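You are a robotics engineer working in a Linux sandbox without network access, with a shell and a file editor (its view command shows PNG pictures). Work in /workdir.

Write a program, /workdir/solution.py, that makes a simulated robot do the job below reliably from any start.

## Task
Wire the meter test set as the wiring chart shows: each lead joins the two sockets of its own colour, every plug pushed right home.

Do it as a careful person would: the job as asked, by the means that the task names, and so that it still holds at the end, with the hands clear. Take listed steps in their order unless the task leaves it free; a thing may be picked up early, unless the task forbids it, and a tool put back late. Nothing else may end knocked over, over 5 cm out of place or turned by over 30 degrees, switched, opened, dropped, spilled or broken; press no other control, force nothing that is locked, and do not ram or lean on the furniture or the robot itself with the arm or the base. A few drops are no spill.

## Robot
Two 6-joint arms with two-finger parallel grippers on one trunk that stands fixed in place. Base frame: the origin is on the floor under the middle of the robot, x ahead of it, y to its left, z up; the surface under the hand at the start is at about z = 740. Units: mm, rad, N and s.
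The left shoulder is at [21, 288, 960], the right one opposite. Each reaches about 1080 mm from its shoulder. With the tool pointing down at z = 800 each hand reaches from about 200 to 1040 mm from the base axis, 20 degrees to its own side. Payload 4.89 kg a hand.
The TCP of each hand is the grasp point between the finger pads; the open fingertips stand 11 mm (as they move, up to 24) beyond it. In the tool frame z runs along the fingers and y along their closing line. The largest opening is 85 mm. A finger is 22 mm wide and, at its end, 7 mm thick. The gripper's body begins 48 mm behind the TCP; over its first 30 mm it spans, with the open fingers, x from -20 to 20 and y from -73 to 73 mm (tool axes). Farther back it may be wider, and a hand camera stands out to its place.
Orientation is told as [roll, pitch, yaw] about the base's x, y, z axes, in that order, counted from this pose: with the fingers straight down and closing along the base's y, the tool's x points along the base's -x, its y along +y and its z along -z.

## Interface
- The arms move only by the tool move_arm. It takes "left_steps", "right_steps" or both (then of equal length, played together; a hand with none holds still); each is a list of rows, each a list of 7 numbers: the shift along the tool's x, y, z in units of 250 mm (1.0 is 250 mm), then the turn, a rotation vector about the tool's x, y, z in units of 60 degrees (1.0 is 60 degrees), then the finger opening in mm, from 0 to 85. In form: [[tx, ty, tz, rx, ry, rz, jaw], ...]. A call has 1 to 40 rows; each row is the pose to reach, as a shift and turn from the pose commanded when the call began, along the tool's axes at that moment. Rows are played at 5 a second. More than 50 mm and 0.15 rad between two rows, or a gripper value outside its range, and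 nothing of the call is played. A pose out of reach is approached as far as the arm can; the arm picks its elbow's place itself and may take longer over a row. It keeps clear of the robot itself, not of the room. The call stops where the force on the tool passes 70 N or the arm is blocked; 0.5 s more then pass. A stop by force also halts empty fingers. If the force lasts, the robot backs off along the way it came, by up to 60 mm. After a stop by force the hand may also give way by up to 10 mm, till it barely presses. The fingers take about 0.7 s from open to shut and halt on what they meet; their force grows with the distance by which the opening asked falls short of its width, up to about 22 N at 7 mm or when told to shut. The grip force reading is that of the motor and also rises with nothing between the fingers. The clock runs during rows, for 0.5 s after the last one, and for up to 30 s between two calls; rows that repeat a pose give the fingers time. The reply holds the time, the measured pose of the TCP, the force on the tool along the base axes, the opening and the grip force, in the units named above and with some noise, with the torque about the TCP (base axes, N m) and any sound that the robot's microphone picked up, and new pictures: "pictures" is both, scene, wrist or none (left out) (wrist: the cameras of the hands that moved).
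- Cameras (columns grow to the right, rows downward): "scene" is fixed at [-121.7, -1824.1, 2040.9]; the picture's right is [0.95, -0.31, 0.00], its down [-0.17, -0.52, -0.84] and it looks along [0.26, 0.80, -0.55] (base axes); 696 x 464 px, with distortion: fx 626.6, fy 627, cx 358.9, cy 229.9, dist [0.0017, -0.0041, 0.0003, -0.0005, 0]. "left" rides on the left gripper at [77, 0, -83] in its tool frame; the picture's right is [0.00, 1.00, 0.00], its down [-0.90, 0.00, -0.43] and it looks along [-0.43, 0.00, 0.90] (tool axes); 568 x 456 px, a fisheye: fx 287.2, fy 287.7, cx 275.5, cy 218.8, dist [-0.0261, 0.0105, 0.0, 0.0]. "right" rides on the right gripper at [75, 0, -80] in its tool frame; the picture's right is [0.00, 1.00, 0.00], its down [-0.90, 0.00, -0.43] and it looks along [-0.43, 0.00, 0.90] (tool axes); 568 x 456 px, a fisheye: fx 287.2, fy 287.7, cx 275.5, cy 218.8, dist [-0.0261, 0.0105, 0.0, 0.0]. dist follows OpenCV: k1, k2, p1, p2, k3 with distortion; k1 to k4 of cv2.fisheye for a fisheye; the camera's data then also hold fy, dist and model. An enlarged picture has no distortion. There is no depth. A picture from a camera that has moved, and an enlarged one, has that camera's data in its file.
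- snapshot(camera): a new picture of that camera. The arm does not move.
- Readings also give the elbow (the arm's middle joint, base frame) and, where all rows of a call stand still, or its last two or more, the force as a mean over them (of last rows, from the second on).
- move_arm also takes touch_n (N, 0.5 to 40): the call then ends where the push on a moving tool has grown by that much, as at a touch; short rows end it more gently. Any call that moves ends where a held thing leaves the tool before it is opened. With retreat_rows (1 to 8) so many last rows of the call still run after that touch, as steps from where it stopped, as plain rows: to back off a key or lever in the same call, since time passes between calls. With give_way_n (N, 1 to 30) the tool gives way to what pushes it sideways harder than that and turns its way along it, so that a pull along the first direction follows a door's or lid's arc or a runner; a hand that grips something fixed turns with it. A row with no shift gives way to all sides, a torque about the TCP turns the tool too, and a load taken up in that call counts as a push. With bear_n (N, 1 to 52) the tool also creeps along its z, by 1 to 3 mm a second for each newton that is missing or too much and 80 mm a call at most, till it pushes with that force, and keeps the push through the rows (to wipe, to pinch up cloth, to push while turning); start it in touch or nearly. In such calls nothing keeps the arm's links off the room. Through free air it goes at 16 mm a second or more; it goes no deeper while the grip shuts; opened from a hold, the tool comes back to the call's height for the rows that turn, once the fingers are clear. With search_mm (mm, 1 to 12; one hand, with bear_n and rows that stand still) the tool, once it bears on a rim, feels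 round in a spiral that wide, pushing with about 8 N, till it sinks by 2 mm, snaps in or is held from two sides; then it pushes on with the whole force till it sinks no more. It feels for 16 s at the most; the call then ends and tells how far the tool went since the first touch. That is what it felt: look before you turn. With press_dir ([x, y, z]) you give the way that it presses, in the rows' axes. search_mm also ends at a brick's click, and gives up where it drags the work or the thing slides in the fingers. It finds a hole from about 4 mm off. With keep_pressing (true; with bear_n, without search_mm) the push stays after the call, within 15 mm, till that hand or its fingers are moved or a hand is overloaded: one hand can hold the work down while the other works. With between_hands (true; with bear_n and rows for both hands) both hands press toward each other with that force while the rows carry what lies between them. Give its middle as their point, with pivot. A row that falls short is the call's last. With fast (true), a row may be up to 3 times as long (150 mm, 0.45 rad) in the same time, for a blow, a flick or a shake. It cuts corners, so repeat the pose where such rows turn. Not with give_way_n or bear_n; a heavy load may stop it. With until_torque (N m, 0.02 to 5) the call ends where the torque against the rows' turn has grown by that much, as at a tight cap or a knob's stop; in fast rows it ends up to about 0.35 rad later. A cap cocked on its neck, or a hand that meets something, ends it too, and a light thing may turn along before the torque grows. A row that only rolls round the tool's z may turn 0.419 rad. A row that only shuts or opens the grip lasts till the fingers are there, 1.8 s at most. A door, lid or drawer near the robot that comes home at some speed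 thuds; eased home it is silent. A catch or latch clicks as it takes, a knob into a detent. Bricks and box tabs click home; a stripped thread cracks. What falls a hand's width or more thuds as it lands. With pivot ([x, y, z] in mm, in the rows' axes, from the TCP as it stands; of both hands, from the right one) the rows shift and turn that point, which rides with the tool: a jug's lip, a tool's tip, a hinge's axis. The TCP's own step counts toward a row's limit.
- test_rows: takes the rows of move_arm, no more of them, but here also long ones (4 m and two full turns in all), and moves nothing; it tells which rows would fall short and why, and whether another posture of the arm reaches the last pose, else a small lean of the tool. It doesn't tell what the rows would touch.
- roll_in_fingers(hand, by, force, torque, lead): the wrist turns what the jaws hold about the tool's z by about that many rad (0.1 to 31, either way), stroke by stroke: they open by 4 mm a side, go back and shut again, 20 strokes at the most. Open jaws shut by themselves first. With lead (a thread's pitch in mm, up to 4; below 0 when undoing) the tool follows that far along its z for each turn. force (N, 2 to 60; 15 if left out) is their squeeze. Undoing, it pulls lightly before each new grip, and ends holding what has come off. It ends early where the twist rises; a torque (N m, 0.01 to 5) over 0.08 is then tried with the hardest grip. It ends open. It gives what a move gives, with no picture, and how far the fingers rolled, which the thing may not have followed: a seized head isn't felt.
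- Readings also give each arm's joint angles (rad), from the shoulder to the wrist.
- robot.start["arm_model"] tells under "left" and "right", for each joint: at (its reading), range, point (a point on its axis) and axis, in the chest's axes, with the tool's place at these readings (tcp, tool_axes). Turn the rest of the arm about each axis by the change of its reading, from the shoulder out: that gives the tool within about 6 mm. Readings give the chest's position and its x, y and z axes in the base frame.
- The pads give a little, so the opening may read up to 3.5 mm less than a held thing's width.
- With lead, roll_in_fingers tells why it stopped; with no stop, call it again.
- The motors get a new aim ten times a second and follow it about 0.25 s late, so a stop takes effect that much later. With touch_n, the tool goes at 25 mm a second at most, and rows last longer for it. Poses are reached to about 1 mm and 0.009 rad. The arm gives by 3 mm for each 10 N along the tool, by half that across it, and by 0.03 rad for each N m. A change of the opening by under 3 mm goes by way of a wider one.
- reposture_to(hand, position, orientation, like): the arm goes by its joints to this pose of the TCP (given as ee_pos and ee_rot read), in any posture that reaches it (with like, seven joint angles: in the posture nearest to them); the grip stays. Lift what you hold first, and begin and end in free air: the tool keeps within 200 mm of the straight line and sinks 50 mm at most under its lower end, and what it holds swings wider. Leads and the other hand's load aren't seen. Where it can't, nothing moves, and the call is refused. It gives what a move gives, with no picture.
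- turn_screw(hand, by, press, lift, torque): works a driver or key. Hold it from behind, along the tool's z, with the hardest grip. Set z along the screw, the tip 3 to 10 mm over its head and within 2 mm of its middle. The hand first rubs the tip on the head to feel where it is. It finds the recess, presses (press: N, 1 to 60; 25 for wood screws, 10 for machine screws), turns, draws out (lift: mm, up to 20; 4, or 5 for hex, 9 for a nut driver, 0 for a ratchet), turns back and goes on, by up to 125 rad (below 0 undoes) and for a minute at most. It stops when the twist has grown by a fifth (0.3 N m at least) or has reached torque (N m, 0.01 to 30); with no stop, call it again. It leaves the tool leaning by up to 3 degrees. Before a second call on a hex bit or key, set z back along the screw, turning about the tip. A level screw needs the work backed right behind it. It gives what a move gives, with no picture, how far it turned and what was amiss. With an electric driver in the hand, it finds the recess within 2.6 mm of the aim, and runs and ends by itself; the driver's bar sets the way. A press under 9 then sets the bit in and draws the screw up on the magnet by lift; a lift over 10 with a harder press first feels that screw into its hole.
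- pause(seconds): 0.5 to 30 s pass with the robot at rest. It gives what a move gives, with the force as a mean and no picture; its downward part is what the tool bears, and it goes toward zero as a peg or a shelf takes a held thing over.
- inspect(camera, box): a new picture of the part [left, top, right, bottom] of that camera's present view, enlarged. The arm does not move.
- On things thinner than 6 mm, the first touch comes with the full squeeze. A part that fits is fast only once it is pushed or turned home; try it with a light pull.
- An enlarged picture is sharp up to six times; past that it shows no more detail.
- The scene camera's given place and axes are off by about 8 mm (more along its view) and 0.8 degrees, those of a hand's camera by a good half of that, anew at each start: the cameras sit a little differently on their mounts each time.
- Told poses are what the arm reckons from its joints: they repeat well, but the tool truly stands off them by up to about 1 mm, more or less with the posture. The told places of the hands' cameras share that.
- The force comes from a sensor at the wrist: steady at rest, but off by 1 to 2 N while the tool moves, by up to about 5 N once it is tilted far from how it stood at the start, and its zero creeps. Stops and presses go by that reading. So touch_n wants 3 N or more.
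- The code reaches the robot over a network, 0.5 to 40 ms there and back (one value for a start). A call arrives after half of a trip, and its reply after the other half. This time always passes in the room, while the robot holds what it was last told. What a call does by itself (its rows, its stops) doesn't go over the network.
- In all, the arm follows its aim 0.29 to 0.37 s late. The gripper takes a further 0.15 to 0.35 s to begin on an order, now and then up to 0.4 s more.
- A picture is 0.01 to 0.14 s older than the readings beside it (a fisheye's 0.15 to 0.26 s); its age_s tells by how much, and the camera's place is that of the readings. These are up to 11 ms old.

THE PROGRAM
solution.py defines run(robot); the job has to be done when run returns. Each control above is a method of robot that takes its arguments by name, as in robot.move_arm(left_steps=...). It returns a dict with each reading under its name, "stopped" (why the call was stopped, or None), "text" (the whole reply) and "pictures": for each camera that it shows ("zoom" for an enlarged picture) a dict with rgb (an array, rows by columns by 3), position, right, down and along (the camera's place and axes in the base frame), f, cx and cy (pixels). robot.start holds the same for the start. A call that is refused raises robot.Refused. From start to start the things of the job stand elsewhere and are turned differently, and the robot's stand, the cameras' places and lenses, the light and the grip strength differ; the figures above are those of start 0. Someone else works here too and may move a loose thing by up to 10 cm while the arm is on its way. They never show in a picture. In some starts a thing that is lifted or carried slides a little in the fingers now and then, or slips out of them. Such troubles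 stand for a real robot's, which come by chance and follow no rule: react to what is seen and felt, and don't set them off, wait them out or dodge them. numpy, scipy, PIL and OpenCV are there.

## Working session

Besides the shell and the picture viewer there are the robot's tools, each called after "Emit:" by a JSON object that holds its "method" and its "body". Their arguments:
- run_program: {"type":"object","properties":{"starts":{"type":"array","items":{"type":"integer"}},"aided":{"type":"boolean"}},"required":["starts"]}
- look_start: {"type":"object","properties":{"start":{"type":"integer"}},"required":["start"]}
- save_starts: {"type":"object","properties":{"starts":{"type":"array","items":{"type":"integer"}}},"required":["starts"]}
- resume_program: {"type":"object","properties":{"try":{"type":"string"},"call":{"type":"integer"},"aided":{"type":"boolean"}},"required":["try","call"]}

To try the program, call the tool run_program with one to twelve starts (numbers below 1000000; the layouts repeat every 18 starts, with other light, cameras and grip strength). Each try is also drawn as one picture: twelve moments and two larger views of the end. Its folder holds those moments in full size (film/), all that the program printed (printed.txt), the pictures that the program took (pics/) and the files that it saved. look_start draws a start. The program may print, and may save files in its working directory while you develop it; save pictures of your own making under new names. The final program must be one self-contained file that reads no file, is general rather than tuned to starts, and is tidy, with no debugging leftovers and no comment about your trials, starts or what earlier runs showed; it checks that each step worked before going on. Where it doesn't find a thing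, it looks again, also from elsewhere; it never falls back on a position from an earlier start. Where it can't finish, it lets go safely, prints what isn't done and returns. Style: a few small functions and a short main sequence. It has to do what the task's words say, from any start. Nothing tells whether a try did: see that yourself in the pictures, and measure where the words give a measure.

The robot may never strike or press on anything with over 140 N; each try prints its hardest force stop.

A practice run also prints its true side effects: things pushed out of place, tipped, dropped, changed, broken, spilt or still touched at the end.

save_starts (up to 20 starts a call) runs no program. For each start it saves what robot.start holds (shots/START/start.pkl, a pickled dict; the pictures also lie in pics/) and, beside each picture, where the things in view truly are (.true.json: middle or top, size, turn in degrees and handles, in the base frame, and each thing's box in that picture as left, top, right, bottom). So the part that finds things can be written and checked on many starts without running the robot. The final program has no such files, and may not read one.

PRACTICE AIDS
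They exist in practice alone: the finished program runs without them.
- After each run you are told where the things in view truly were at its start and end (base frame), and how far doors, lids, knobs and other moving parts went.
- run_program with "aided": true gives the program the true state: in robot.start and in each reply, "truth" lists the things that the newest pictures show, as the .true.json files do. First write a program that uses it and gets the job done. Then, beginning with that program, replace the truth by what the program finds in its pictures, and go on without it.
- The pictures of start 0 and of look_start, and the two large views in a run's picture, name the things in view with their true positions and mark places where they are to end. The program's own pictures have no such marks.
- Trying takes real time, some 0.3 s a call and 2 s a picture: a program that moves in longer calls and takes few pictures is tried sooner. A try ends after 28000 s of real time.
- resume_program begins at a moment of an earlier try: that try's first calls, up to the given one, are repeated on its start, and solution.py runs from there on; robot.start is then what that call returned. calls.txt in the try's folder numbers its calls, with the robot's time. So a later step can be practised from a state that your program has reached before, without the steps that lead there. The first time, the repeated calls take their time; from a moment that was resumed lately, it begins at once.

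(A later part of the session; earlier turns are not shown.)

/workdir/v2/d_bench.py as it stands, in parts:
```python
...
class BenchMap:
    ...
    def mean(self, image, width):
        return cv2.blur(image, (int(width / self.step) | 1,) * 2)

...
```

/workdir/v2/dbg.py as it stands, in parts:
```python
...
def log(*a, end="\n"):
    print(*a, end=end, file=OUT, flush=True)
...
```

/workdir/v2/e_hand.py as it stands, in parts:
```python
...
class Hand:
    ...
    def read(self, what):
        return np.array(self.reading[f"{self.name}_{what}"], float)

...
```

Emit:
{"method": "run_program", "body": {"starts": [52,23,27,31,25,30,28,35]}}

```text
start 52: the program ran to its end; ended at 1033 s after 404 calls; force stops 0; side effects: none; picture: runs/015_start52/film.png
truly, at the start (base frame, mm): brown test lead middle [456.0, -227.0, 743.0]; brown test plug middle [426.0, -108.0, 746.0], turned 7.0 degrees; brown test plug middle [465.0, -104.0, 746.0], turned 7.0 degrees; black test lead middle [359.0, -83.0, 745.0]; black test plug middle [391.0, 36.0, 746.0], turned -26.0 degrees; black test plug middle [428.0, 19.0, 746.0], turned -26.0 degrees; grey test lead middle [320.0, -454.0, 744.0]; grey test plug middle [436.0, -415.0, 746.0], turned -79.0 degrees; grey test plug middle [443.0, -454.0, 746.0], turned -80.0 degrees; blue test lead middle [464.0, 99.0, 745.0]; blue test plug middle [419.0, 210.0, 746.0], turned 23.0 degrees; blue test plug middle [476.0, 224.0, 746.0], turned 12.0 degrees; red test lead middle [424.0, 184.0, 743.0]; red test plug middle [376.0, 296.0, 746.0], turned 15.0 degrees; red test plug middle [415.0, 307.0, 746.0], turned 15.0 degrees; yellow test lead middle [334.0, -173.0, 748.0]
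truly, at the end (base frame, mm): brown test lead middle [465.0, 109.0, 763.0]; brown test plug middle [576.0, 217.0, 782.0], turned -84.0 degrees; brown test plug middle [568.0, 3.0, 782.0], turned -90.0 degrees; black test lead middle [468.0, 72.0, 761.0]; black test plug middle [579.0, 184.0, 782.0], turned -85.0 degrees; black test plug middle [568.0, -31.0, 782.0], turned -90.0 degrees; grey test lead middle [514.0, 55.0, 775.0]; grey test plug middle [583.0, 150.0, 782.0], turned -85.0 degrees; grey test plug middle [568.0, -65.0, 782.0], turned -90.0 degrees; blue test lead middle [462.0, 85.0, 757.0]; blue test plug middle [586.0, 116.0, 782.0], turned -84.0 degrees; blue test plug middle [568.0, 37.0, 782.0], turned -90.0 degrees; red test lead middle [474.0, -189.0, 766.0]; red test plug middle [568.0, -280.0, 782.0], turned -91.0 degrees; red test plug middle [568.0, -99.0, 782.0], turned -90.0 degrees; yellow test lead middle [457.0, -222.0, 760.0]
retries: black

start 23: the program ran to its end; ended at 979 s after 386 calls; force stops 0; side effects: none; picture: runs/015_start23/film.png
truly, at the start (base frame, mm): brown test lead middle [651.0, -6.0, 743.0]; brown test plug middle [636.0, 115.0, 746.0], turned 0.0 degrees; brown test plug middle [676.0, 115.0, 746.0], turned 0.0 degrees; black test lead middle [583.0, 0.0, 744.0]; black test plug middle [567.0, 121.0, 746.0], turned 0.0 degrees; black test plug middle [607.0, 121.0, 746.0], turned 0.0 degrees; grey test lead middle [530.0, -228.0, 743.0]; grey test plug middle [644.0, -270.0, 746.0], turned -118.0 degrees; grey test plug middle [625.0, -306.0, 746.0], turned -119.0 degrees; blue test lead middle [714.0, 349.0, 743.0]; blue test plug middle [654.0, 456.0, 746.0], turned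 20.0 degrees; blue test plug middle [692.0, 470.0, 746.0], turned 20.0 degrees; red test lead middle [586.0, 319.0, 743.0]; red test plug middle [568.0, 440.0, 746.0], turned 1.0 degrees; red test plug middle [608.0, 440.0, 746.0], turned 0.0 degrees; yellow test lead middle [517.0, 0.0, 743.0]
truly, at the end (base frame, mm): brown test lead middle [706.0, 268.0, 767.0]; brown test plug middle [731.0, 360.0, 782.0], turned 90.0 degrees; brown test plug middle [774.0, 161.0, 782.0], turned -97.0 degrees; black test lead middle [687.0, 262.0, 770.0]; black test plug middle [770.0, 128.0, 782.0], turned -97.0 degrees; black test plug middle [732.0, 326.0, 782.0], turned -91.0 degrees; grey test lead middle [652.0, 188.0, 772.0]; grey test plug middle [766.0, 94.0, 782.0], turned -97.0 degrees; grey test plug middle [732.0, 292.0, 782.0], turned -90.0 degrees; blue test lead middle [646.0, 247.0, 760.0]; blue test plug middle [778.0, 195.0, 782.0], turned 83.0 degrees; blue test plug middle [732.0, 258.0, 782.0], turned -90.0 degrees; red test lead middle [669.0, -33.0, 771.0]; red test plug middle [768.0, -131.0, 782.0], turned -90.0 degrees; red test plug middle [762.0, 60.0, 782.0], turned -97.0 degrees; yellow test lead middle [677.0, -78.0, 766.0]
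retries:

start 27: the program ran to its end; ended at 1176 s after 478 calls; force stops 0; side effects: none; picture: runs/015_start27/film.png
truly, at the start (base frame, mm): brown test lead middle [600.0, -100.0, 743.0]; brown test plug middle [585.0, 21.0, 746.0], turned 0.0 degrees; brown test plug middle [625.0, 21.0, 746.0], turned 0.0 degrees; black test lead middle [533.0, -100.0, 744.0]; black test plug middle [517.0, 21.0, 746.0], turned 0.0 degrees; black test plug middle [558.0, 21.0, 746.0], turned 0.0 degrees; grey test lead middle [504.0, -364.0, 743.0]; grey test plug middle [622.0, -396.0, 746.0], turned -113.0 degrees; grey test plug middle [606.0, -432.0, 746.0], turned -113.0 degrees; blue test lead middle [550.0, 128.0, 743.0]; blue test plug middle [576.0, 238.0, 746.0], turned -21.0 degrees; blue test plug middle [624.0, 237.0, 746.0], turned -23.0 degrees; red test lead middle [615.0, 261.0, 743.0]; red test plug middle [590.0, 382.0, 746.0], turned 3.0 degrees; red test plug middle [630.0, 382.0, 746.0], turned 1.0 degrees; yellow test lead middle [470.0, -120.0, 743.0]
truly, at the end (base frame, mm): brown test lead middle [629.0, 147.0, 761.0]; brown test plug middle [731.0, 259.0, 782.0], turned -88.0 degrees; brown test plug middle [740.0, 49.0, 782.0], turned -89.0 degrees; black test lead middle [630.0, 117.0, 761.0]; black test plug middle [732.0, 225.0, 782.0], turned -88.0 degrees; black test plug middle [741.0, 15.0, 782.0], turned -88.0 degrees; grey test lead middle [634.0, 93.0, 766.0]; grey test plug middle [742.0, -19.0, 782.0], turned -89.0 degrees; grey test plug middle [734.0, 191.0, 782.0], turned -90.0 degrees; blue test lead middle [639.0, 151.0, 762.0]; blue test plug middle [739.0, 83.0, 782.0], turned -89.0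 degrees; blue test plug middle [735.0, 157.0, 782.0], turned -88.0 degrees; red test lead middle [631.0, -135.0, 769.0]; red test plug middle [718.0, -230.0, 782.0], turned -91.0 degrees; red test plug middle [743.0, -53.0, 782.0], turned -88.0 degrees; yellow test lead middle [648.0, -200.0, 766.0]
retries: grey grey grey red

start 31: the program ran to its end; ended at 987 s after 405 calls; force stops 0; side effects: none; picture: runs/015_start31/film.png
truly, at the start (base frame, mm): brown test lead middle [442.0, -201.0, 743.0]; brown test plug middle [439.0, -78.0, 746.0], turned -7.0 degrees; brown test plug middle [480.0, -83.0, 746.0], turned -7.0 degrees; black test lead middle [428.0, -84.0, 744.0]; black test plug middle [439.0, 39.0, 746.0], turned -13.0 degrees; black test plug middle [472.0, 29.0, 746.0], turned -9.0 degrees; grey test lead middle [284.0, -419.0, 742.0]; grey test plug middle [406.0, -413.0, 746.0], turned -95.0 degrees; grey test plug middle [402.0, -453.0, 746.0], turned -95.0 degrees; blue test lead middle [499.0, 71.0, 744.0]; blue test plug middle [442.0, 181.0, 746.0], turned 16.0 degrees; blue test plug middle [481.0, 192.0, 746.0], turned 16.0 degrees; red test lead middle [436.0, 208.0, 743.0]; red test plug middle [389.0, 321.0, 746.0], turned 14.0 degrees; red test plug middle [428.0, 330.0, 746.0], turned 14.0 degrees; yellow test lead middle [322.0, -110.0, 743.0]
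truly, at the end (base frame, mm): brown test lead middle [469.0, 112.0, 761.0]; brown test plug middle [564.0, 217.0, 782.0], turned -88.0 degrees; brown test plug middle [588.0, 12.0, 782.0], turned -95.0 degrees; black test lead middle [468.0, 71.0, 760.0]; black test plug middle [565.0, 183.0, 782.0], turned -88.0 degrees; black test plug middle [586.0, -22.0, 782.0], turned -95.0 degrees; grey test lead middle [478.0, 44.0, 773.0]; grey test plug middle [583.0, -56.0, 782.0], turned -95.0 degrees; grey test plug middle [567.0, 149.0, 782.0], turned -89.0 degrees; blue test lead middle [483.0, 117.0, 760.0]; blue test plug middle [591.0, 46.0, 782.0], turned 83.0 degrees; blue test plug middle [568.0, 115.0, 782.0], turned 84.0 degrees; red test lead middle [485.0, -178.0, 764.0]; red test plug middle [579.0, -269.0, 782.0], turned -93.0 degrees; red test plug middle [580.0, -90.0, 782.0], turned -95.0 degrees; yellow test lead middle [490.0, -224.0, 766.0]
retries: black

start 25: the program ran to its end; ended at 1063 s after 424 calls; force stops 0; side effects: none; picture: runs/015_start25/film.png
truly, at the start (base frame, mm): brown test lead middle [458.0, -178.0, 743.0]; brown test plug middle [438.0, -58.0, 746.0], turned 2.0 degrees; brown test plug middle [477.0, -57.0, 746.0], turned 2.0 degrees; black test lead middle [383.0, -150.0, 743.0]; black test plug middle [367.0, -29.0, 746.0], turned 0.0 degrees; black test plug middle [407.0, -29.0, 746.0], turned 0.0 degrees; grey test lead middle [309.0, -462.0, 743.0]; grey test plug middle [427.0, -433.0, 746.0], turned -84.0 degrees; grey test plug middle [431.0, -473.0, 746.0], turned -84.0 degrees; blue test lead middle [394.0, 97.0, 744.0]; blue test plug middle [446.0, 207.0, 746.0],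 turned -35.0 degrees; blue test plug middle [474.0, 188.0, 750.0], turned -22.0 degrees; red test lead middle [455.0, 162.0, 744.0]; red test plug middle [415.0, 278.0, 746.0], turned 10.0 degrees; red test plug middle [456.0, 285.0, 746.0], turned 10.0 degrees; yellow test lead middle [262.0, -245.0, 742.0]
truly, at the end (base frame, mm): brown test lead middle [515.0, 104.0, 767.0]; brown test plug middle [550.0, 200.0, 782.0], turned -88.0 degrees; brown test plug middle [575.0, -5.0, 782.0], turned -91.0 degrees; black test lead middle [492.0, 65.0, 771.0]; black test plug middle [552.0, 166.0, 782.0], turned 90.0 degrees; black test plug middle [575.0, -39.0, 782.0], turned -91.0 degrees; grey test lead middle [472.0, 29.0, 770.0]; grey test plug middle [553.0, 132.0, 782.0], turned -86.0 degrees; grey test plug middle [574.0, -73.0, 782.0], turned -91.0 degrees; blue test lead middle [452.0, 46.0, 763.0]; blue test plug middle [554.0, 98.0, 782.0], turned 91.0 degrees; blue test plug middle [576.0, 29.0, 782.0], turned -91.0 degrees; red test lead middle [477.0, -196.0, 767.0]; red test plug middle [568.0, -280.0, 782.0], turned -91.0 degrees; red test plug middle [573.0, -107.0, 782.0], turned -92.0 degrees; yellow test lead middle [480.0, -234.0, 763.0]
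retries: blue blue red

start 30: the program ran to its end; ended at 1089 s after 417 calls; force stops 0; side effects: none; picture: runs/015_start30/film.png
truly, at the start (base frame, mm): brown test lead middle [601.0, -100.0, 743.0]; brown test plug middle [585.0, 21.0, 746.0], turned 1.0 degrees; brown test plug middle [625.0, 21.0, 746.0], turned 0.0 degrees; black test lead middle [535.0, -100.0, 743.0]; black test plug middle [517.0, 21.0, 746.0], turned 0.0 degrees; black test plug middle [561.0, 20.0, 748.0], turned 8.0 degrees; grey test lead middle [507.0, -405.0, 744.0]; grey test plug middle [628.0, -395.0, 746.0], turned -94.0 degrees; grey test plug middle [626.0, -435.0, 746.0], turned -94.0 degrees; blue test lead middle [565.0, 112.0, 743.0]; blue test plug middle [543.0, 233.0, 746.0], turned 0.0 degrees; blue test plug middle [584.0, 233.0, 746.0], turned -179.0 degrees; red test lead middle [608.0, 261.0, 747.0]; red test plug middle [555.0, 370.0, 746.0], turned 19.0 degrees; red test plug middle [593.0, 383.0, 746.0], turned 19.0 degrees; yellow test lead middle [453.0, -125.0, 743.0]
truly, at the end (base frame, mm): brown test lead middle [617.0, 158.0, 761.0]; brown test plug middle [730.0, 266.0, 782.0], turned -86.0 degrees; brown test plug middle [718.0, 53.0, 782.0], turned -90.0 degrees; black test lead middle [618.0, 129.0, 762.0]; black test plug middle [733.0, 232.0, 782.0], turned -86.0 degrees; black test plug middle [718.0, 19.0, 782.0], turned -90.0 degrees; grey test lead middle [630.0, 91.0, 771.0]; grey test plug middle [718.0, -15.0, 782.0], turned -90.0 degrees; grey test plug middle [735.0, 198.0, 782.0], turned -86.0 degrees; blue test lead middle [628.0, 156.0, 760.0]; blue test plug middle [718.0, 87.0, 782.0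], turned -90.0 degrees; blue test plug middle [738.0, 164.0, 782.0], turned -85.0 degrees; red test lead middle [617.0, -140.0, 772.0]; red test plug middle [716.0, -234.0, 782.0], turned -87.0 degrees; red test plug middle [718.0, -49.0, 782.0], turned -90.0 degrees; yellow test lead middle [636.0, -199.0, 767.0]
retries: brown

start 28: the program ran to its end; ended at 1016 s after 386 calls; force stops 0; side effects: none; picture: runs/015_start28/film.png
truly, at the start (base frame, mm): brown test lead middle [453.0, -150.0, 743.0]; brown test plug middle [435.0, -29.0, 746.0], turned 0.0 degrees; brown test plug middle [475.0, -29.0, 746.0], turned 0.0 degrees; black test lead middle [385.0, -150.0, 743.0]; black test plug middle [367.0, -29.0, 746.0], turned 0.0 degrees; black test plug middle [407.0, -29.0, 746.0], turned 0.0 degrees; grey test lead middle [399.0, -403.0, 744.0]; grey test plug middle [519.0, -427.0, 746.0], turned -110.0 degrees; grey test plug middle [505.0, -465.0, 746.0], turned -110.0 degrees; blue test lead middle [406.0, 104.0, 744.0]; blue test plug middle [389.0, 221.0, 746.0], turned -2.0 degrees; blue test plug middle [439.0, 227.0, 746.0], turned -7.0 degrees; red test lead middle [451.0, 195.0, 744.0]; red test plug middle [398.0, 306.0, 746.0], turned 16.0 degrees; red test plug middle [436.0, 317.0, 746.0], turned 17.0 degrees; yellow test lead middle [308.0, -69.0, 743.0]
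truly, at the end (base frame, mm): brown test lead middle [493.0, 119.0, 761.0]; brown test plug middle [597.0, 223.0, 782.0], turned -94.0 degrees; brown test plug middle [603.0, 10.0, 782.0], turned -98.0 degrees; black test lead middle [489.0, 87.0, 761.0]; black test plug middle [595.0, 189.0, 782.0], turned -94.0 degrees; black test plug middle [598.0, -24.0, 782.0], turned -98.0 degrees; grey test lead middle [496.0, 52.0, 772.0]; grey test plug middle [593.0, -57.0, 782.0], turned -99.0 degrees; grey test plug middle [593.0, 155.0, 782.0], turned -95.0 degrees; blue test lead middle [512.0, 131.0, 761.0]; blue test plug middle [608.0, 43.0, 782.0], turned -99.0 degrees; blue test plug middle [590.0, 121.0, 782.0], turned -94.0 degrees; red test lead middle [481.0, -177.0, 768.0]; red test plug middle [568.0, -280.0, 782.0], turned -94.0 degrees; red test plug middle [588.0, -91.0, 782.0], turned -99.0 degrees; yellow test lead middle [490.0, -230.0, 768.0]
retries:

start 35: the program ran to its end; ended at 1000 s after 388 calls; force stops 0; side effects: none; picture: runs/015_start35/film.png
truly, at the start (base frame, mm): brown test lead middle [551.0, -100.0, 743.0]; brown test plug middle [535.0, 21.0, 746.0], turned 0.0 degrees; brown test plug middle [575.0, 21.0, 746.0], turned 0.0 degrees; black test lead middle [483.0, -100.0, 744.0]; black test plug middle [467.0, 21.0, 746.0], turned 0.0 degrees; black test plug middle [508.0, 21.0, 746.0], turned 0.0 degrees; grey test lead middle [447.0, -360.0, 744.0]; grey test plug middle [568.0, -377.0, 746.0], turned -106.0 degrees; grey test plug middle [557.0, -416.0, 746.0], turned -107.0 degrees; blue test lead middle [563.0, 167.0, 744.0]; blue test plug middle [530.0, 291.0, 746.0], turned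 9.0 degrees; blue test plug middle [602.0, 285.0, 746.0], turned -5.0 degrees; red test lead middle [533.0, 248.0, 743.0]; red test plug middle [533.0, 370.0, 747.0], turned -3.0 degrees; red test plug middle [572.0, 365.0, 746.0], turned -7.0 degrees; yellow test lead middle [431.0, -87.0, 743.0]
truly, at the end (base frame, mm): brown test lead middle [592.0, 164.0, 763.0]; brown test plug middle [695.0, 276.0, 782.0], turned -95.0 degrees; brown test plug middle [698.0, 55.0, 782.0], turned -89.0 degrees; black test lead middle [590.0, 131.0, 762.0]; black test plug middle [692.0, 242.0, 782.0], turned -95.0 degrees; black test plug middle [699.0, 21.0, 782.0], turned -89.0 degrees; grey test lead middle [599.0, 97.0, 771.0]; grey test plug middle [700.0, -13.0, 782.0], turned -89.0 degrees; grey test plug middle [689.0, 208.0, 782.0], turned -96.0 degrees; blue test lead middle [576.0, 131.0, 757.0]; blue test plug middle [686.0, 174.0, 782.0], turned -95.0 degrees; blue test plug middle [698.0, 89.0, 782.0], turned -89.0 degrees; red test lead middle [601.0, -131.0, 764.0]; red test plug middle [691.0, -215.0, 782.0], turned -92.0 degrees; red test plug middle [700.0, -47.0, 782.0], turned -89.0 degrees; yellow test lead middle [613.0, -191.0, 764.0]
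retries:
```

```bash
cd /workdir; python3 dev/sm.py 015 | cut -c1-620; cat > dev/land.py <<'E'
import re,glob,sys,numpy as np
E=[]
for run in sorted(glob.glob('/workdir/runs/%s_*'%sys.argv[1])):
    t=open(run+'/log.txt').read(); mx=float(re.findall(r'\] \d\.\d\d \[ *([\d.]+)',t)[0])
    parts=re.split(r'\n(?=[A-Z]{3,} \d+ t\d+)',t)
    for a,b in zip(parts,parts[1:]):
        m=re.search(r'spot \[([^]]*)\]',a)
        if m and 'TOP' in a:
            f=re.search(r"\('(\S+)', (-?\d+), (-?\d+), (\d+)\)",b)
            sp=[float(v) for v in m[1].split()]
            if f: E.append((int(f[2])-sp[0],int(f[3])-sp[1],int(f[2])-mx))
E=np.array(E); print(len(E),E.mean(0),E.std(0),E.min(0),E.max(0))
E
python3 dev/land.py 015
```

```text
== 015_start23 misfit ['0.08', '0.09'] n 14 minpanel 0.56 minheld 0.56 mingapscore 0.48 snaps 14
   last gaps -0.4 -0.2 -0.6 -0.6 -0.7 -0.3 -0.3 -0.3 -0.3 -0.1 -0.3 -0.5 -0.1 -0.8 -1.0 0.2
== 015_start25 misfit ['0.04', '0.04'] n 17 minpanel 0.58 minheld 0.54 mingapscore 0.53 snaps 14
   last gaps -0.6 -0.6 -0.2 -0.4 -0.4 -0.1 -0.1 0.0 -0.3 -0.3 -0.5 -0.3 -0.2 -0.4 -0.6 -0.5
   BLUE 0 t51 c32 S r -73 [] S l 256 [(0.96, 444, 204, 59), (0.93, 473, 184, 59)] | H l (0.98) room [19.5 7.5] DRAG l [456.9 153.8] (1.00, ([456.9, 155.8])) [T] down -0.6 open 12 set down [371.5 43.9] at [371.5 44.4] [ 0. 1.2 -0.3] 
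   BLUE 1 t82 c49 S l 256 [(0.97, 392, 79, 59), (0.90, 399, 148, 40), (0.46, 378, 52, 239)] | H l (0.99) room [19.5 12.5] [T] down 0.3 open 18 held 0.61 [ 6.6 1.1 -2.5] p-0 -> meter TOP [385. 70.9] spot [393.1 260.8] panel 0.71 [ 0.2 0.1 -0.1] held 0.63 [ 5.2 0.3 -1.8] p0 search [16.9 0.4 -1.1] False roll 0.15 [snap] panel 0.87 [-0.1 0.2 0.1] gap 0.70 -0.5 
   BLUE 0 t159 c71 S l 260 [(0.98, 411, 223, 90), (0.48, 390, 123, 239), (0.45, 403, 153, 70)] | H l (0.99) room [12.5 17. ] DRAG l [411.2 173.8] (0.88, ([410.7, 177.8])) [T] down 1.5 open 12 set down [395.1 49.5] at [394.9 49.8] [-0.3 1. 0.1] 
   BLUE 1 t185 c85 S l 260 [(0.98, 400, 99, 90), (0.49, 397, 69, 260)] | H l (0.99) room [14. 19.5] [T] down 3.3 open 18 held 0.54 [ 1.4 -0.5 0.4] p13 -> source panel 0.80 [-0.1 0.1 -0. ] held 0.54 [ 1.1 0.6 -0.1] p13 [snap] search [18.6 -0.2 -0. ] True roll 0.00 panel 0.88 [ 0. -0.1 -0. ] gap 0.70 -0.5 
   RED 0 t869 c334 S r 46 [(0.72, 357, 94, 260), (0.65, 371, 90, 239)] | H r (0.74) room [7.5 7.5] DRAG l [402.7 153. ] (1.00, ([404.2, 155. ])) [T] down 0.4 open 12 set down [ 367.7 -109.6] at [ 366.6 -109.4] [ 0.2 0.4 -0.6] 
   RED 1 t907 c350 S l 46 [(0.99, 340, 101, 160), (0.82, 328, -154, 230)] | H r (0.99) room [19.5 19.5] [T] down 0.0 open 21 held 0.63 [ 2.9 -0.5 -2. ] p0 -> meter TOP [348.1 99.1] spot [ 355.9 -107. ] panel 0.66 [-0.1 0. 0. ] held 0.56 [ 3.3 0.7 -1.9] p0 [snap] search [19.6 0.2 -0.4] True roll 0.00 panel 0.70 [-0.2 -0. 0. ] gap 0.62 -0.6 
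== 015_start27 misfit ['0.09', '0.07'] n 18 minpanel 0.45 minheld 0.42 mingapscore 0.23 snaps 14
   last gaps -0.4 0.2 -0.2 -0.6 -0.3 0.5 -0.3 -0.0 0.0 -0.1 0.0 -0.1 -0.2 -0.2 -0.4 -0.4
   GREY 0 t500 c197 S r -158 [(0.84, 550, -132, 280)] | H l (0.93) room [19.5 19.5] [T] down 0.0 open 21 [!stopped in row 5 (left hand): the held thing left the tool; the commanded pose is now the measured one] no plug, jaw 0.0 
   GREY 1 t522 c209 S r -158 [(0.75, 550, -136, 280)] S r -322 [(0.83, 548, -131, 100)] | H l (0.78) room [19.5 19.5] [T] down 0.0 open 21 held 0.42 [ 3. -0.9 -4. ] p-4 set down [ 531.7 -221.1] at [ 531.6 -221.5] [-0.4 0.3 0.4] 
   GREY 2 t556 c227 S r -322 [(0.81, 532, -217, 270)] S r -56 [(0.87, 533, -219, 270)] | H l (0.93) room [19.5 19.5] DRAG r [ 531.5 -181.3] (1.00, ([ 531. , -180.3])) [T] down 0.0 open 12 set down [510.4 150.5] at [509.5 149.6] [ 0.7 -1.1 0.1] 
   GREY 3 t609 c247 S r -56 [(0.90, 507, 116, 270)] S r -382 [] S l 297 [(0.95, 505, 113, 270)] | H l (0.93) room [19.5 19.5] [T] down 0.0 open 21 held 0.72 [-1.5 -0.4 0.7] p1 -> source panel 0.69 [-0.3 0. -0.1] held 0.67 [-0.3 0.6 0.5] p0 [snap] search [19.4 0.7 -0.7] True roll 0.00 panel 0.75 [ 0.2 -0.1 0.1] gap 0.58 -0.6 
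   RED 0 t1017 c395 S l 101 [(0.87, 518, 72, 90)] | H r (0.98) room [19.5 19.5] [T] down -0.1 open 21 held 0.71 [ 1.9 -0.5 -1.7] p-0 -> load panel 0.45 None set down [515.6 74.9] at [515.5 74.8] [-0.2 0.1 -0.9] panel 0.79 [0.5 0. 0. ] gap 0.29 None gNone gNone 
   RED 1 t1083 c419 S r 101 [(0.93, 525, 80, 20)] | H r (0.99) room [19.5 19.5] [T] down 0.0 open 21 held 0.73 [ 0.4 0.4 -1.1] p2 -> load panel 0.52 [-0.2 -0. -0. ] held 0.67 [ 0.7 0.3 -1.2] p1 [snap] search [18.4 0.3 -0.6] True roll 0.00 panel 0.75 [ 0.5 -0. -0. ] gap 0.65 -0.4 g0.2 g-0.2 g-0.6 g-0.3 g0.5 PRESS 15 g-0.3 g-0.0 g0.0 g-0.1 g0.0 g-0.1 g-0.2 g-0.2 g-0.4 g-0.4 
== 015_start28 misfit ['0.06', '0.07'] n 14 minpanel 0.5 minheld 0.59 mingapscore 0.48 snaps 14
   last gaps -0.5 -0.6 -0.3 -0.2 -0.4 -0.3 -0.3 -0.3 -0.2 -0.3 -0.1 -0.1 -0.2 -0.4 -0.5 -0.5
== 015_start30 misfit ['0.11', '0.08'] n 15 minpanel 0.65 minheld 0.59 mingapscore 0.27 snaps 14
   last gaps -0.7 -0.3 -0.2 -0.3 -0.2 -0.1 -0.5 -0.2 0.1 -0.2 -0.4 -0.4 -0.5 -0.1 -0.3 -0.3
   BROWN 0 t175 c78 S l 105 [(0.95, 624, 16, 90), (0.95, 584, 16, 90)] | H l (1.00) room [19.5 19.5] [T] down 0.1 open 21 held 0.74 [ 0.6 1.5 -0.6] p0 -> meter TOP [595. 33.7] spot [492.1 88. ] panel 0.75 [ 0.2 0.1 -0.1] held 0.70 [-0. -1.3 -1.9] p-16 set down [621.4 18.9] at [621.3 19.3] [0.1 0.2 0. ] [T] panel 0.89 [ 0.2 -0.2 0.1] gap 0.27 None gNone gNone 
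   BROWN 1 t250 c103 S l 87 [(0.95, 484, 61, 80), (0.82, 627, 18, 29)] | H l (0.98) room [19.5 19.5] [T] down -0.6 open 21 held 0.66 [ 0.4 -0.8 -0.3] p0 -> meter TOP [596.2 35.3] spot [542. 100.] panel 0.78 [ 0.1 -0. 0.1] held 0.66 [ 1. -0.6 -0.7] p0 [snap] search [19.5 -0.4 -0.8] True roll 0.00 panel 0.86 [0.1 0. 0. ] gap 0.66 -0.7 
== 015_start31 misfit ['0.05', '0.06'] n 15 minpanel 0.62 minheld 0.57 mingapscore 0.54 snaps 14
   last gaps -0.5 -0.6 -0.1 -0.1 -0.4 -0.2 -0.1 0.0 0.1 -0.2 -0.3 -0.2 -0.2 -0.4 -0.7 -0.5
   BLUE 0 t128 c57 S l 64 .. gap 0.68 2.2 P RESS 15 [snap] g-0.5 
   BLACK 0 t294 c128 S l 76 [(0.86, 437, 37, 80), (0.77, 471, 28, 80)] | H l (0.89) room [19.5 19.5] X DRAG l [463. -4.9] (1.00, ([461. , -15.9])) [T] down 0.1 open 12 set down [406.6 -86.2] at [406.3 -86. ] [ 1. 0.1 -0.1] 
   BLACK 1 t318 c142 S l 76 [(0.87, 411, -36, 110), (0.84, 437, 38, 80)] | H l (0.92) room [19.5 10. ] [T] down 2.1 open 18 held 0.69 [-3.9 -1.1 -1.3] p3 -> meter TOP [410.4 -38.9] spot [403. 41.1] panel 0.72 [0.2 0.1 0. ] held 0.72 [-5.3 0.9 -1.4] p3 [snap] search [18.7 -0.6 0.6] True roll 0.00 panel 0.82 [-0.7 0.1 -0.1] gap 0.61 -0.4 
== 015_start35 misfit ['0.05', '0.06'] n 14 minpanel 0.6 minheld 0.61 mingapscore 0.51 snaps 14
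   last gaps -0.5 -0.6 -0.1 -0.2 -0.2 -0.2 -0.0 -0.1 0.2 -0.2 -0.3 -0.2 -0.1 -0.3 -0.6 -0.4
== 015_start52 misfit ['0.08', '0.06'] n 15 minpanel 0.49 minheld 0.62 mingapscore 0.55 snaps 14
   last gaps -0.4 -0.7 0.0 -0.2 -0.6 0.0 -0.3 -0.3 -0.2 -0.3 -0.4 -0.2 -0.3 -0.4 -0.7 -0.8
   BLACK 0 t306 c121 S l 21 [(0.68, 426, 17, 59), (0.68, 391, 34, 70)] S l 265 [] S r -414 [] | H r (0.87) room [19.5 19.5] X DRAG r [404.5 -30.8] (1.00, ([403.5, -32.8])) [T] down 0.5 open 12 set down [ 408.4 -122.8] at [ 408.4 -123.2] [0.8 0.3 0. ] 
   BLACK 1 t340 c140 S r 21 [(0.83, 433, -71, 70), (0.62, 391, 33, 59)] | H r (0.90) room [19.5 19.5] [T] down 0.1 open 21 held 0.68 [ 0. 0.1 -0.5] p-0 -> meter TOP [430.5 -77. ] spot [383.2 -11.8] panel 0.71 [0.3 0. 0.1] held 0.70 [0.6 0.2 0.1] p-0 [snap] search [17.4 0.5 -0.3] True roll 0.00 panel 0.82 [0. 0.2 0.1] gap 0.64 -0.5 
57 [  -2.85614035   -6.65789474 -236.33859649] [16.80183801 23.2395832  24.48040931] [ -38.8  -41.  -289.2] [  26.1   31.  -177.1]
```

```bash
cd /workdir; python3 - <<'E'
import re,glob,collections,numpy as np
for runs in (['010','011','012'],['014','015']):
    D=collections.defaultdict(list); H=collections.defaultdict(list)
    for r in runs:
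      for run in sorted(glob.glob(f'runs/{r}_*')):
        t=open(run+'/log.txt').read()
        for p in re.split(r'\n(?=[A-Z]{3,} \d+ t\d+)',t)[1:]:
            m=re.search(r'-> (\w+)(?: TOP \[[^]]*\] (?:\[[^]]*\] jaw \S+ )?spot \[[^]]*\])? panel (\S+)',p)
            if m: D[p.split()[0],m[1]].append(float(m[2]))
            H[p.split()[0]]+= [float(x) for x in re.findall(r'held (\d\.\d\d)',p)]
    for k in sorted(D): print(k,len(D[k]),np.sort(D[k])[:4],np.median(D[k]))
    for k in sorted(H): print(k,len(H[k]),np.sort(H[k])[:4],np.median(H[k]) if H[k] else '')
E
```

```text
('BLACK', 'meter') 21 [0.6  0.61 0.64 0.67] 0.74
('BLACK', 'source') 20 [0.48 0.49 0.5  0.56] 0.7
('BLUE', 'meter') 22 [0.22 0.3  0.46 0.47] 0.64
('BLUE', 'source') 20 [0.41 0.44 0.46 0.48] 0.7
('BROWN', 'meter') 20 [0.6  0.62 0.65 0.66] 0.72
('BROWN', 'source') 20 [0.55 0.57 0.62 0.67] 0.755
('GREEN', 'load') 20 [0.45 0.47 0.49 0.53] 0.615
('GREEN', 'meter') 20 [0.38 0.38 0.48 0.49] 0.62
('GREY', 'meter') 20 [0.55 0.55 0.55 0.6 ] 0.66
('GREY', 'source') 21 [0.2  0.48 0.48 0.56] 0.64
('RED', 'load') 20 [0.33 0.43 0.44 0.48] 0.655
('RED', 'meter') 21 [0.12 0.52 0.54 0.59] 0.74
('YELLOW', 'load') 19 [0.57 0.59 0.61 0.61] 0.75
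('YELLOW', 'meter') 20 [0.61 0.63 0.68 0.69] 0.78
BLACK 82 [0.45 0.51 0.52 0.57] 0.685
BLUE 82 [0.5  0.52 0.56 0.58] 0.69
BROWN 80 [0.48 0.6  0.62 0.63] 0.7
EXTRA 0 [] 
GREEN 80 [0.58 0.58 0.59 0.59] 0.71
GREY 81 [0.47 0.51 0.54 0.54] 0.66
RED 81 [0.58 0.59 0.6  0.61] 0.69
YELLOW 80 [0.56 0.58 0.59 0.59] 0.685
('BLACK', 'meter') 12 [0.68 0.71 0.71 0.72] 0.75
('BLACK', 'source') 12 [0.59 0.59 0.66 0.67] 0.71
('BLUE', 'meter') 12 [0.68 0.71 0.71 0.72] 0.755
('BLUE', 'source') 12 [0.68 0.69 0.69 0.71] 0.745
('BROWN', 'meter') 14 [0.66 0.69 0.7  0.71] 0.76
('BROWN', 'source') 12 [0.67 0.69 0.73 0.74] 0.765
('GREEN', 'load') 12 [0.55 0.57 0.6  0.61] 0.69
('GREEN', 'meter') 12 [0.62 0.66 0.68 0.68] 0.705
('GREY', 'meter') 12 [0.7  0.7  0.72 0.73] 0.74
('GREY', 'source') 12 [0.56 0.6  0.6  0.62] 0.665
('RED', 'load') 13 [0.45 0.49 0.5  0.51] 0.59
('RED', 'meter') 12 [0.61 0.65 0.66 0.66] 0.67
('YELLOW', 'load') 12 [0.62 0.67 0.68 0.71] 0.73
('YELLOW', 'meter') 13 [0.65 0.68 0.7  0.71] 0.73
BLACK 48 [0.64 0.64 0.64 0.64] 0.695
BLUE 48 [0.54 0.54 0.57 0.6 ] 0.7
BROWN 52 [0.59 0.6  0.64 0.65] 0.7
GREEN 48 [0.56 0.59 0.61 0.62] 0.69
GREY 50 [0.42 0.56 0.58 0.58] 0.67
RED 49 [0.56 0.57 0.62 0.63] 0.7
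YELLOW 50 [0.52 0.53 0.57 0.59] 0.685
```

View /workdir/runs/015_start52/film.png

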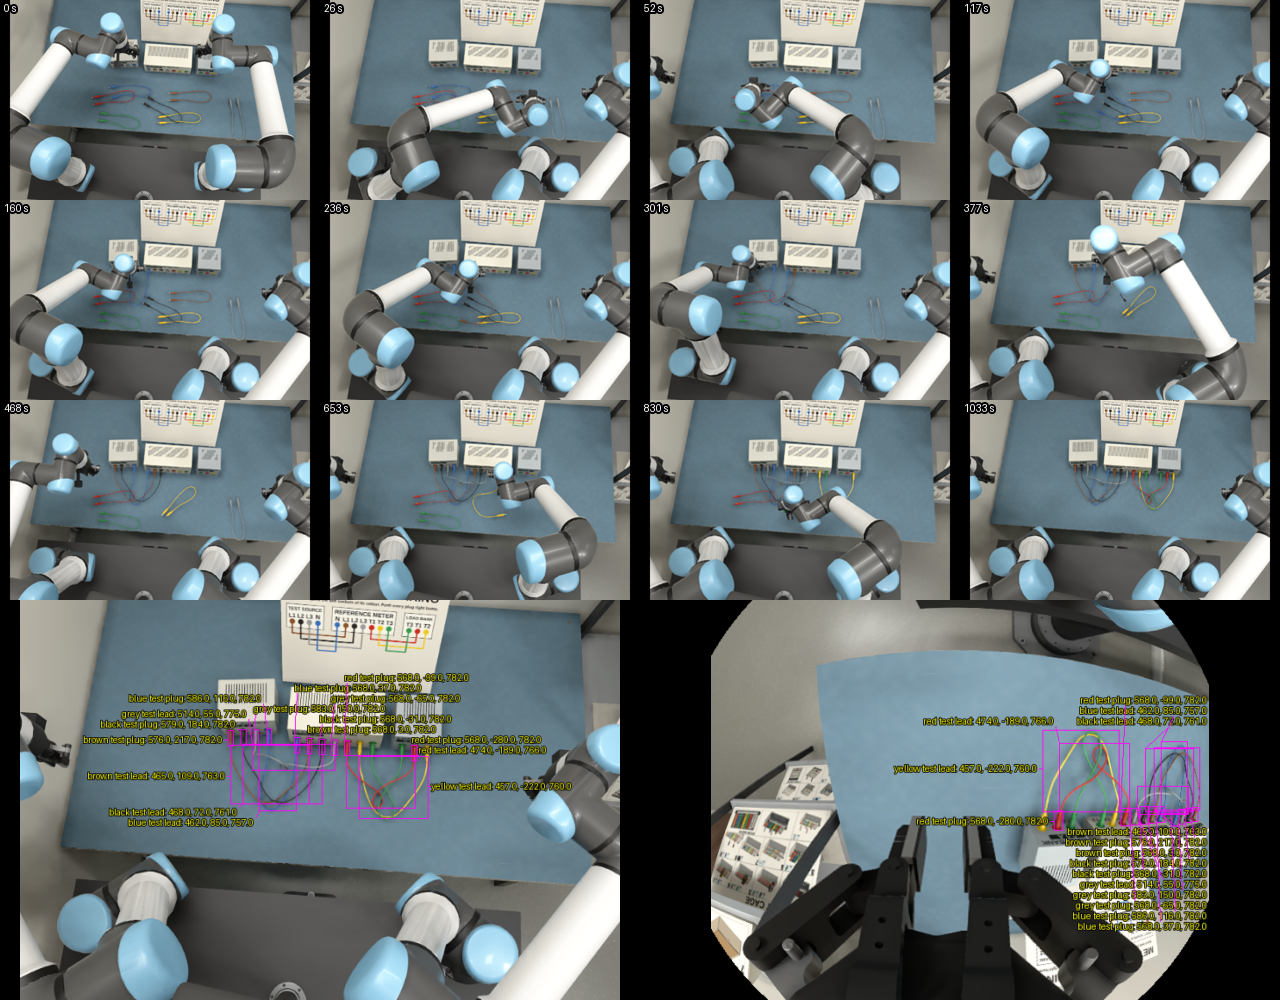

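```bash
cd /workdir; python3 - <<'E'
import re,glob,collections,numpy as np
A=[];G=[];N=[];M=[]
for r in ['012','014','015']:
      for run in sorted(glob.glob(f'runs/{r}_*')):
        t=open(run+'/log.txt').read()
        for m in re.finditer(r'panel (\S+) \[([^]]*)\] (?:gap|G) (\S+) (\S+)',t):
            A.append(float(m[1])); (N if m[4]=='None' else G).append(float(m[3])); M.append([float(v) for v in m[2].split()])
print(len(A),np.sort(A)[:12],np.median(A)); print(np.sort(G)[:12]); print(np.sort(N)[-8:]); M=np.abs(M); print(np.sort(M,0)[-6:])
E
grep -o "panel 0.[0-4][0-9] [^p]*" runs/01[245]_*/log.txt | cut -c1-120
```

```text
676 [0.58 0.59 0.61 0.61 0.61 0.62 0.62 0.67 0.67 0.67 0.67 0.67] 0.75
[0.45 0.48 0.48 0.49 0.49 0.5  0.5  0.5  0.5  0.51 0.51 0.51]
[0.26 0.27 0.27 0.28 0.29 0.3  0.32 0.33]
[[1.2 0.9 0.6]
 [1.3 1.2 0.6]
 [1.3 1.3 0.8]
 [1.4 1.3 0.8]
 [1.8 1.7 2.1]
 [1.9 7.9 3.5]]
runs/012_start16/log.txt:panel 0.20 None set down [ 358.5 -106.4] at [ 359.3 -106.7] [-0.6  0.1  0.5] 
runs/012_start16/log.txt:panel 0.24 None meter 0.98 source 0.98 load 0.90 left [4, 4, 4, 7, 7, 7, 3] [-2.4 -0.4  7. ] 0.
runs/015_start27/log.txt:panel 0.45 None set down [515.6  74.9] at [515.5  74.8] [-0.2  0.1 -0.9] 
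runs/015_start52/log.txt:panel 0.49 [-0.5 -0.5 -0.2] held 0.70 [ 1.2 -0.2 -0.7] 
```

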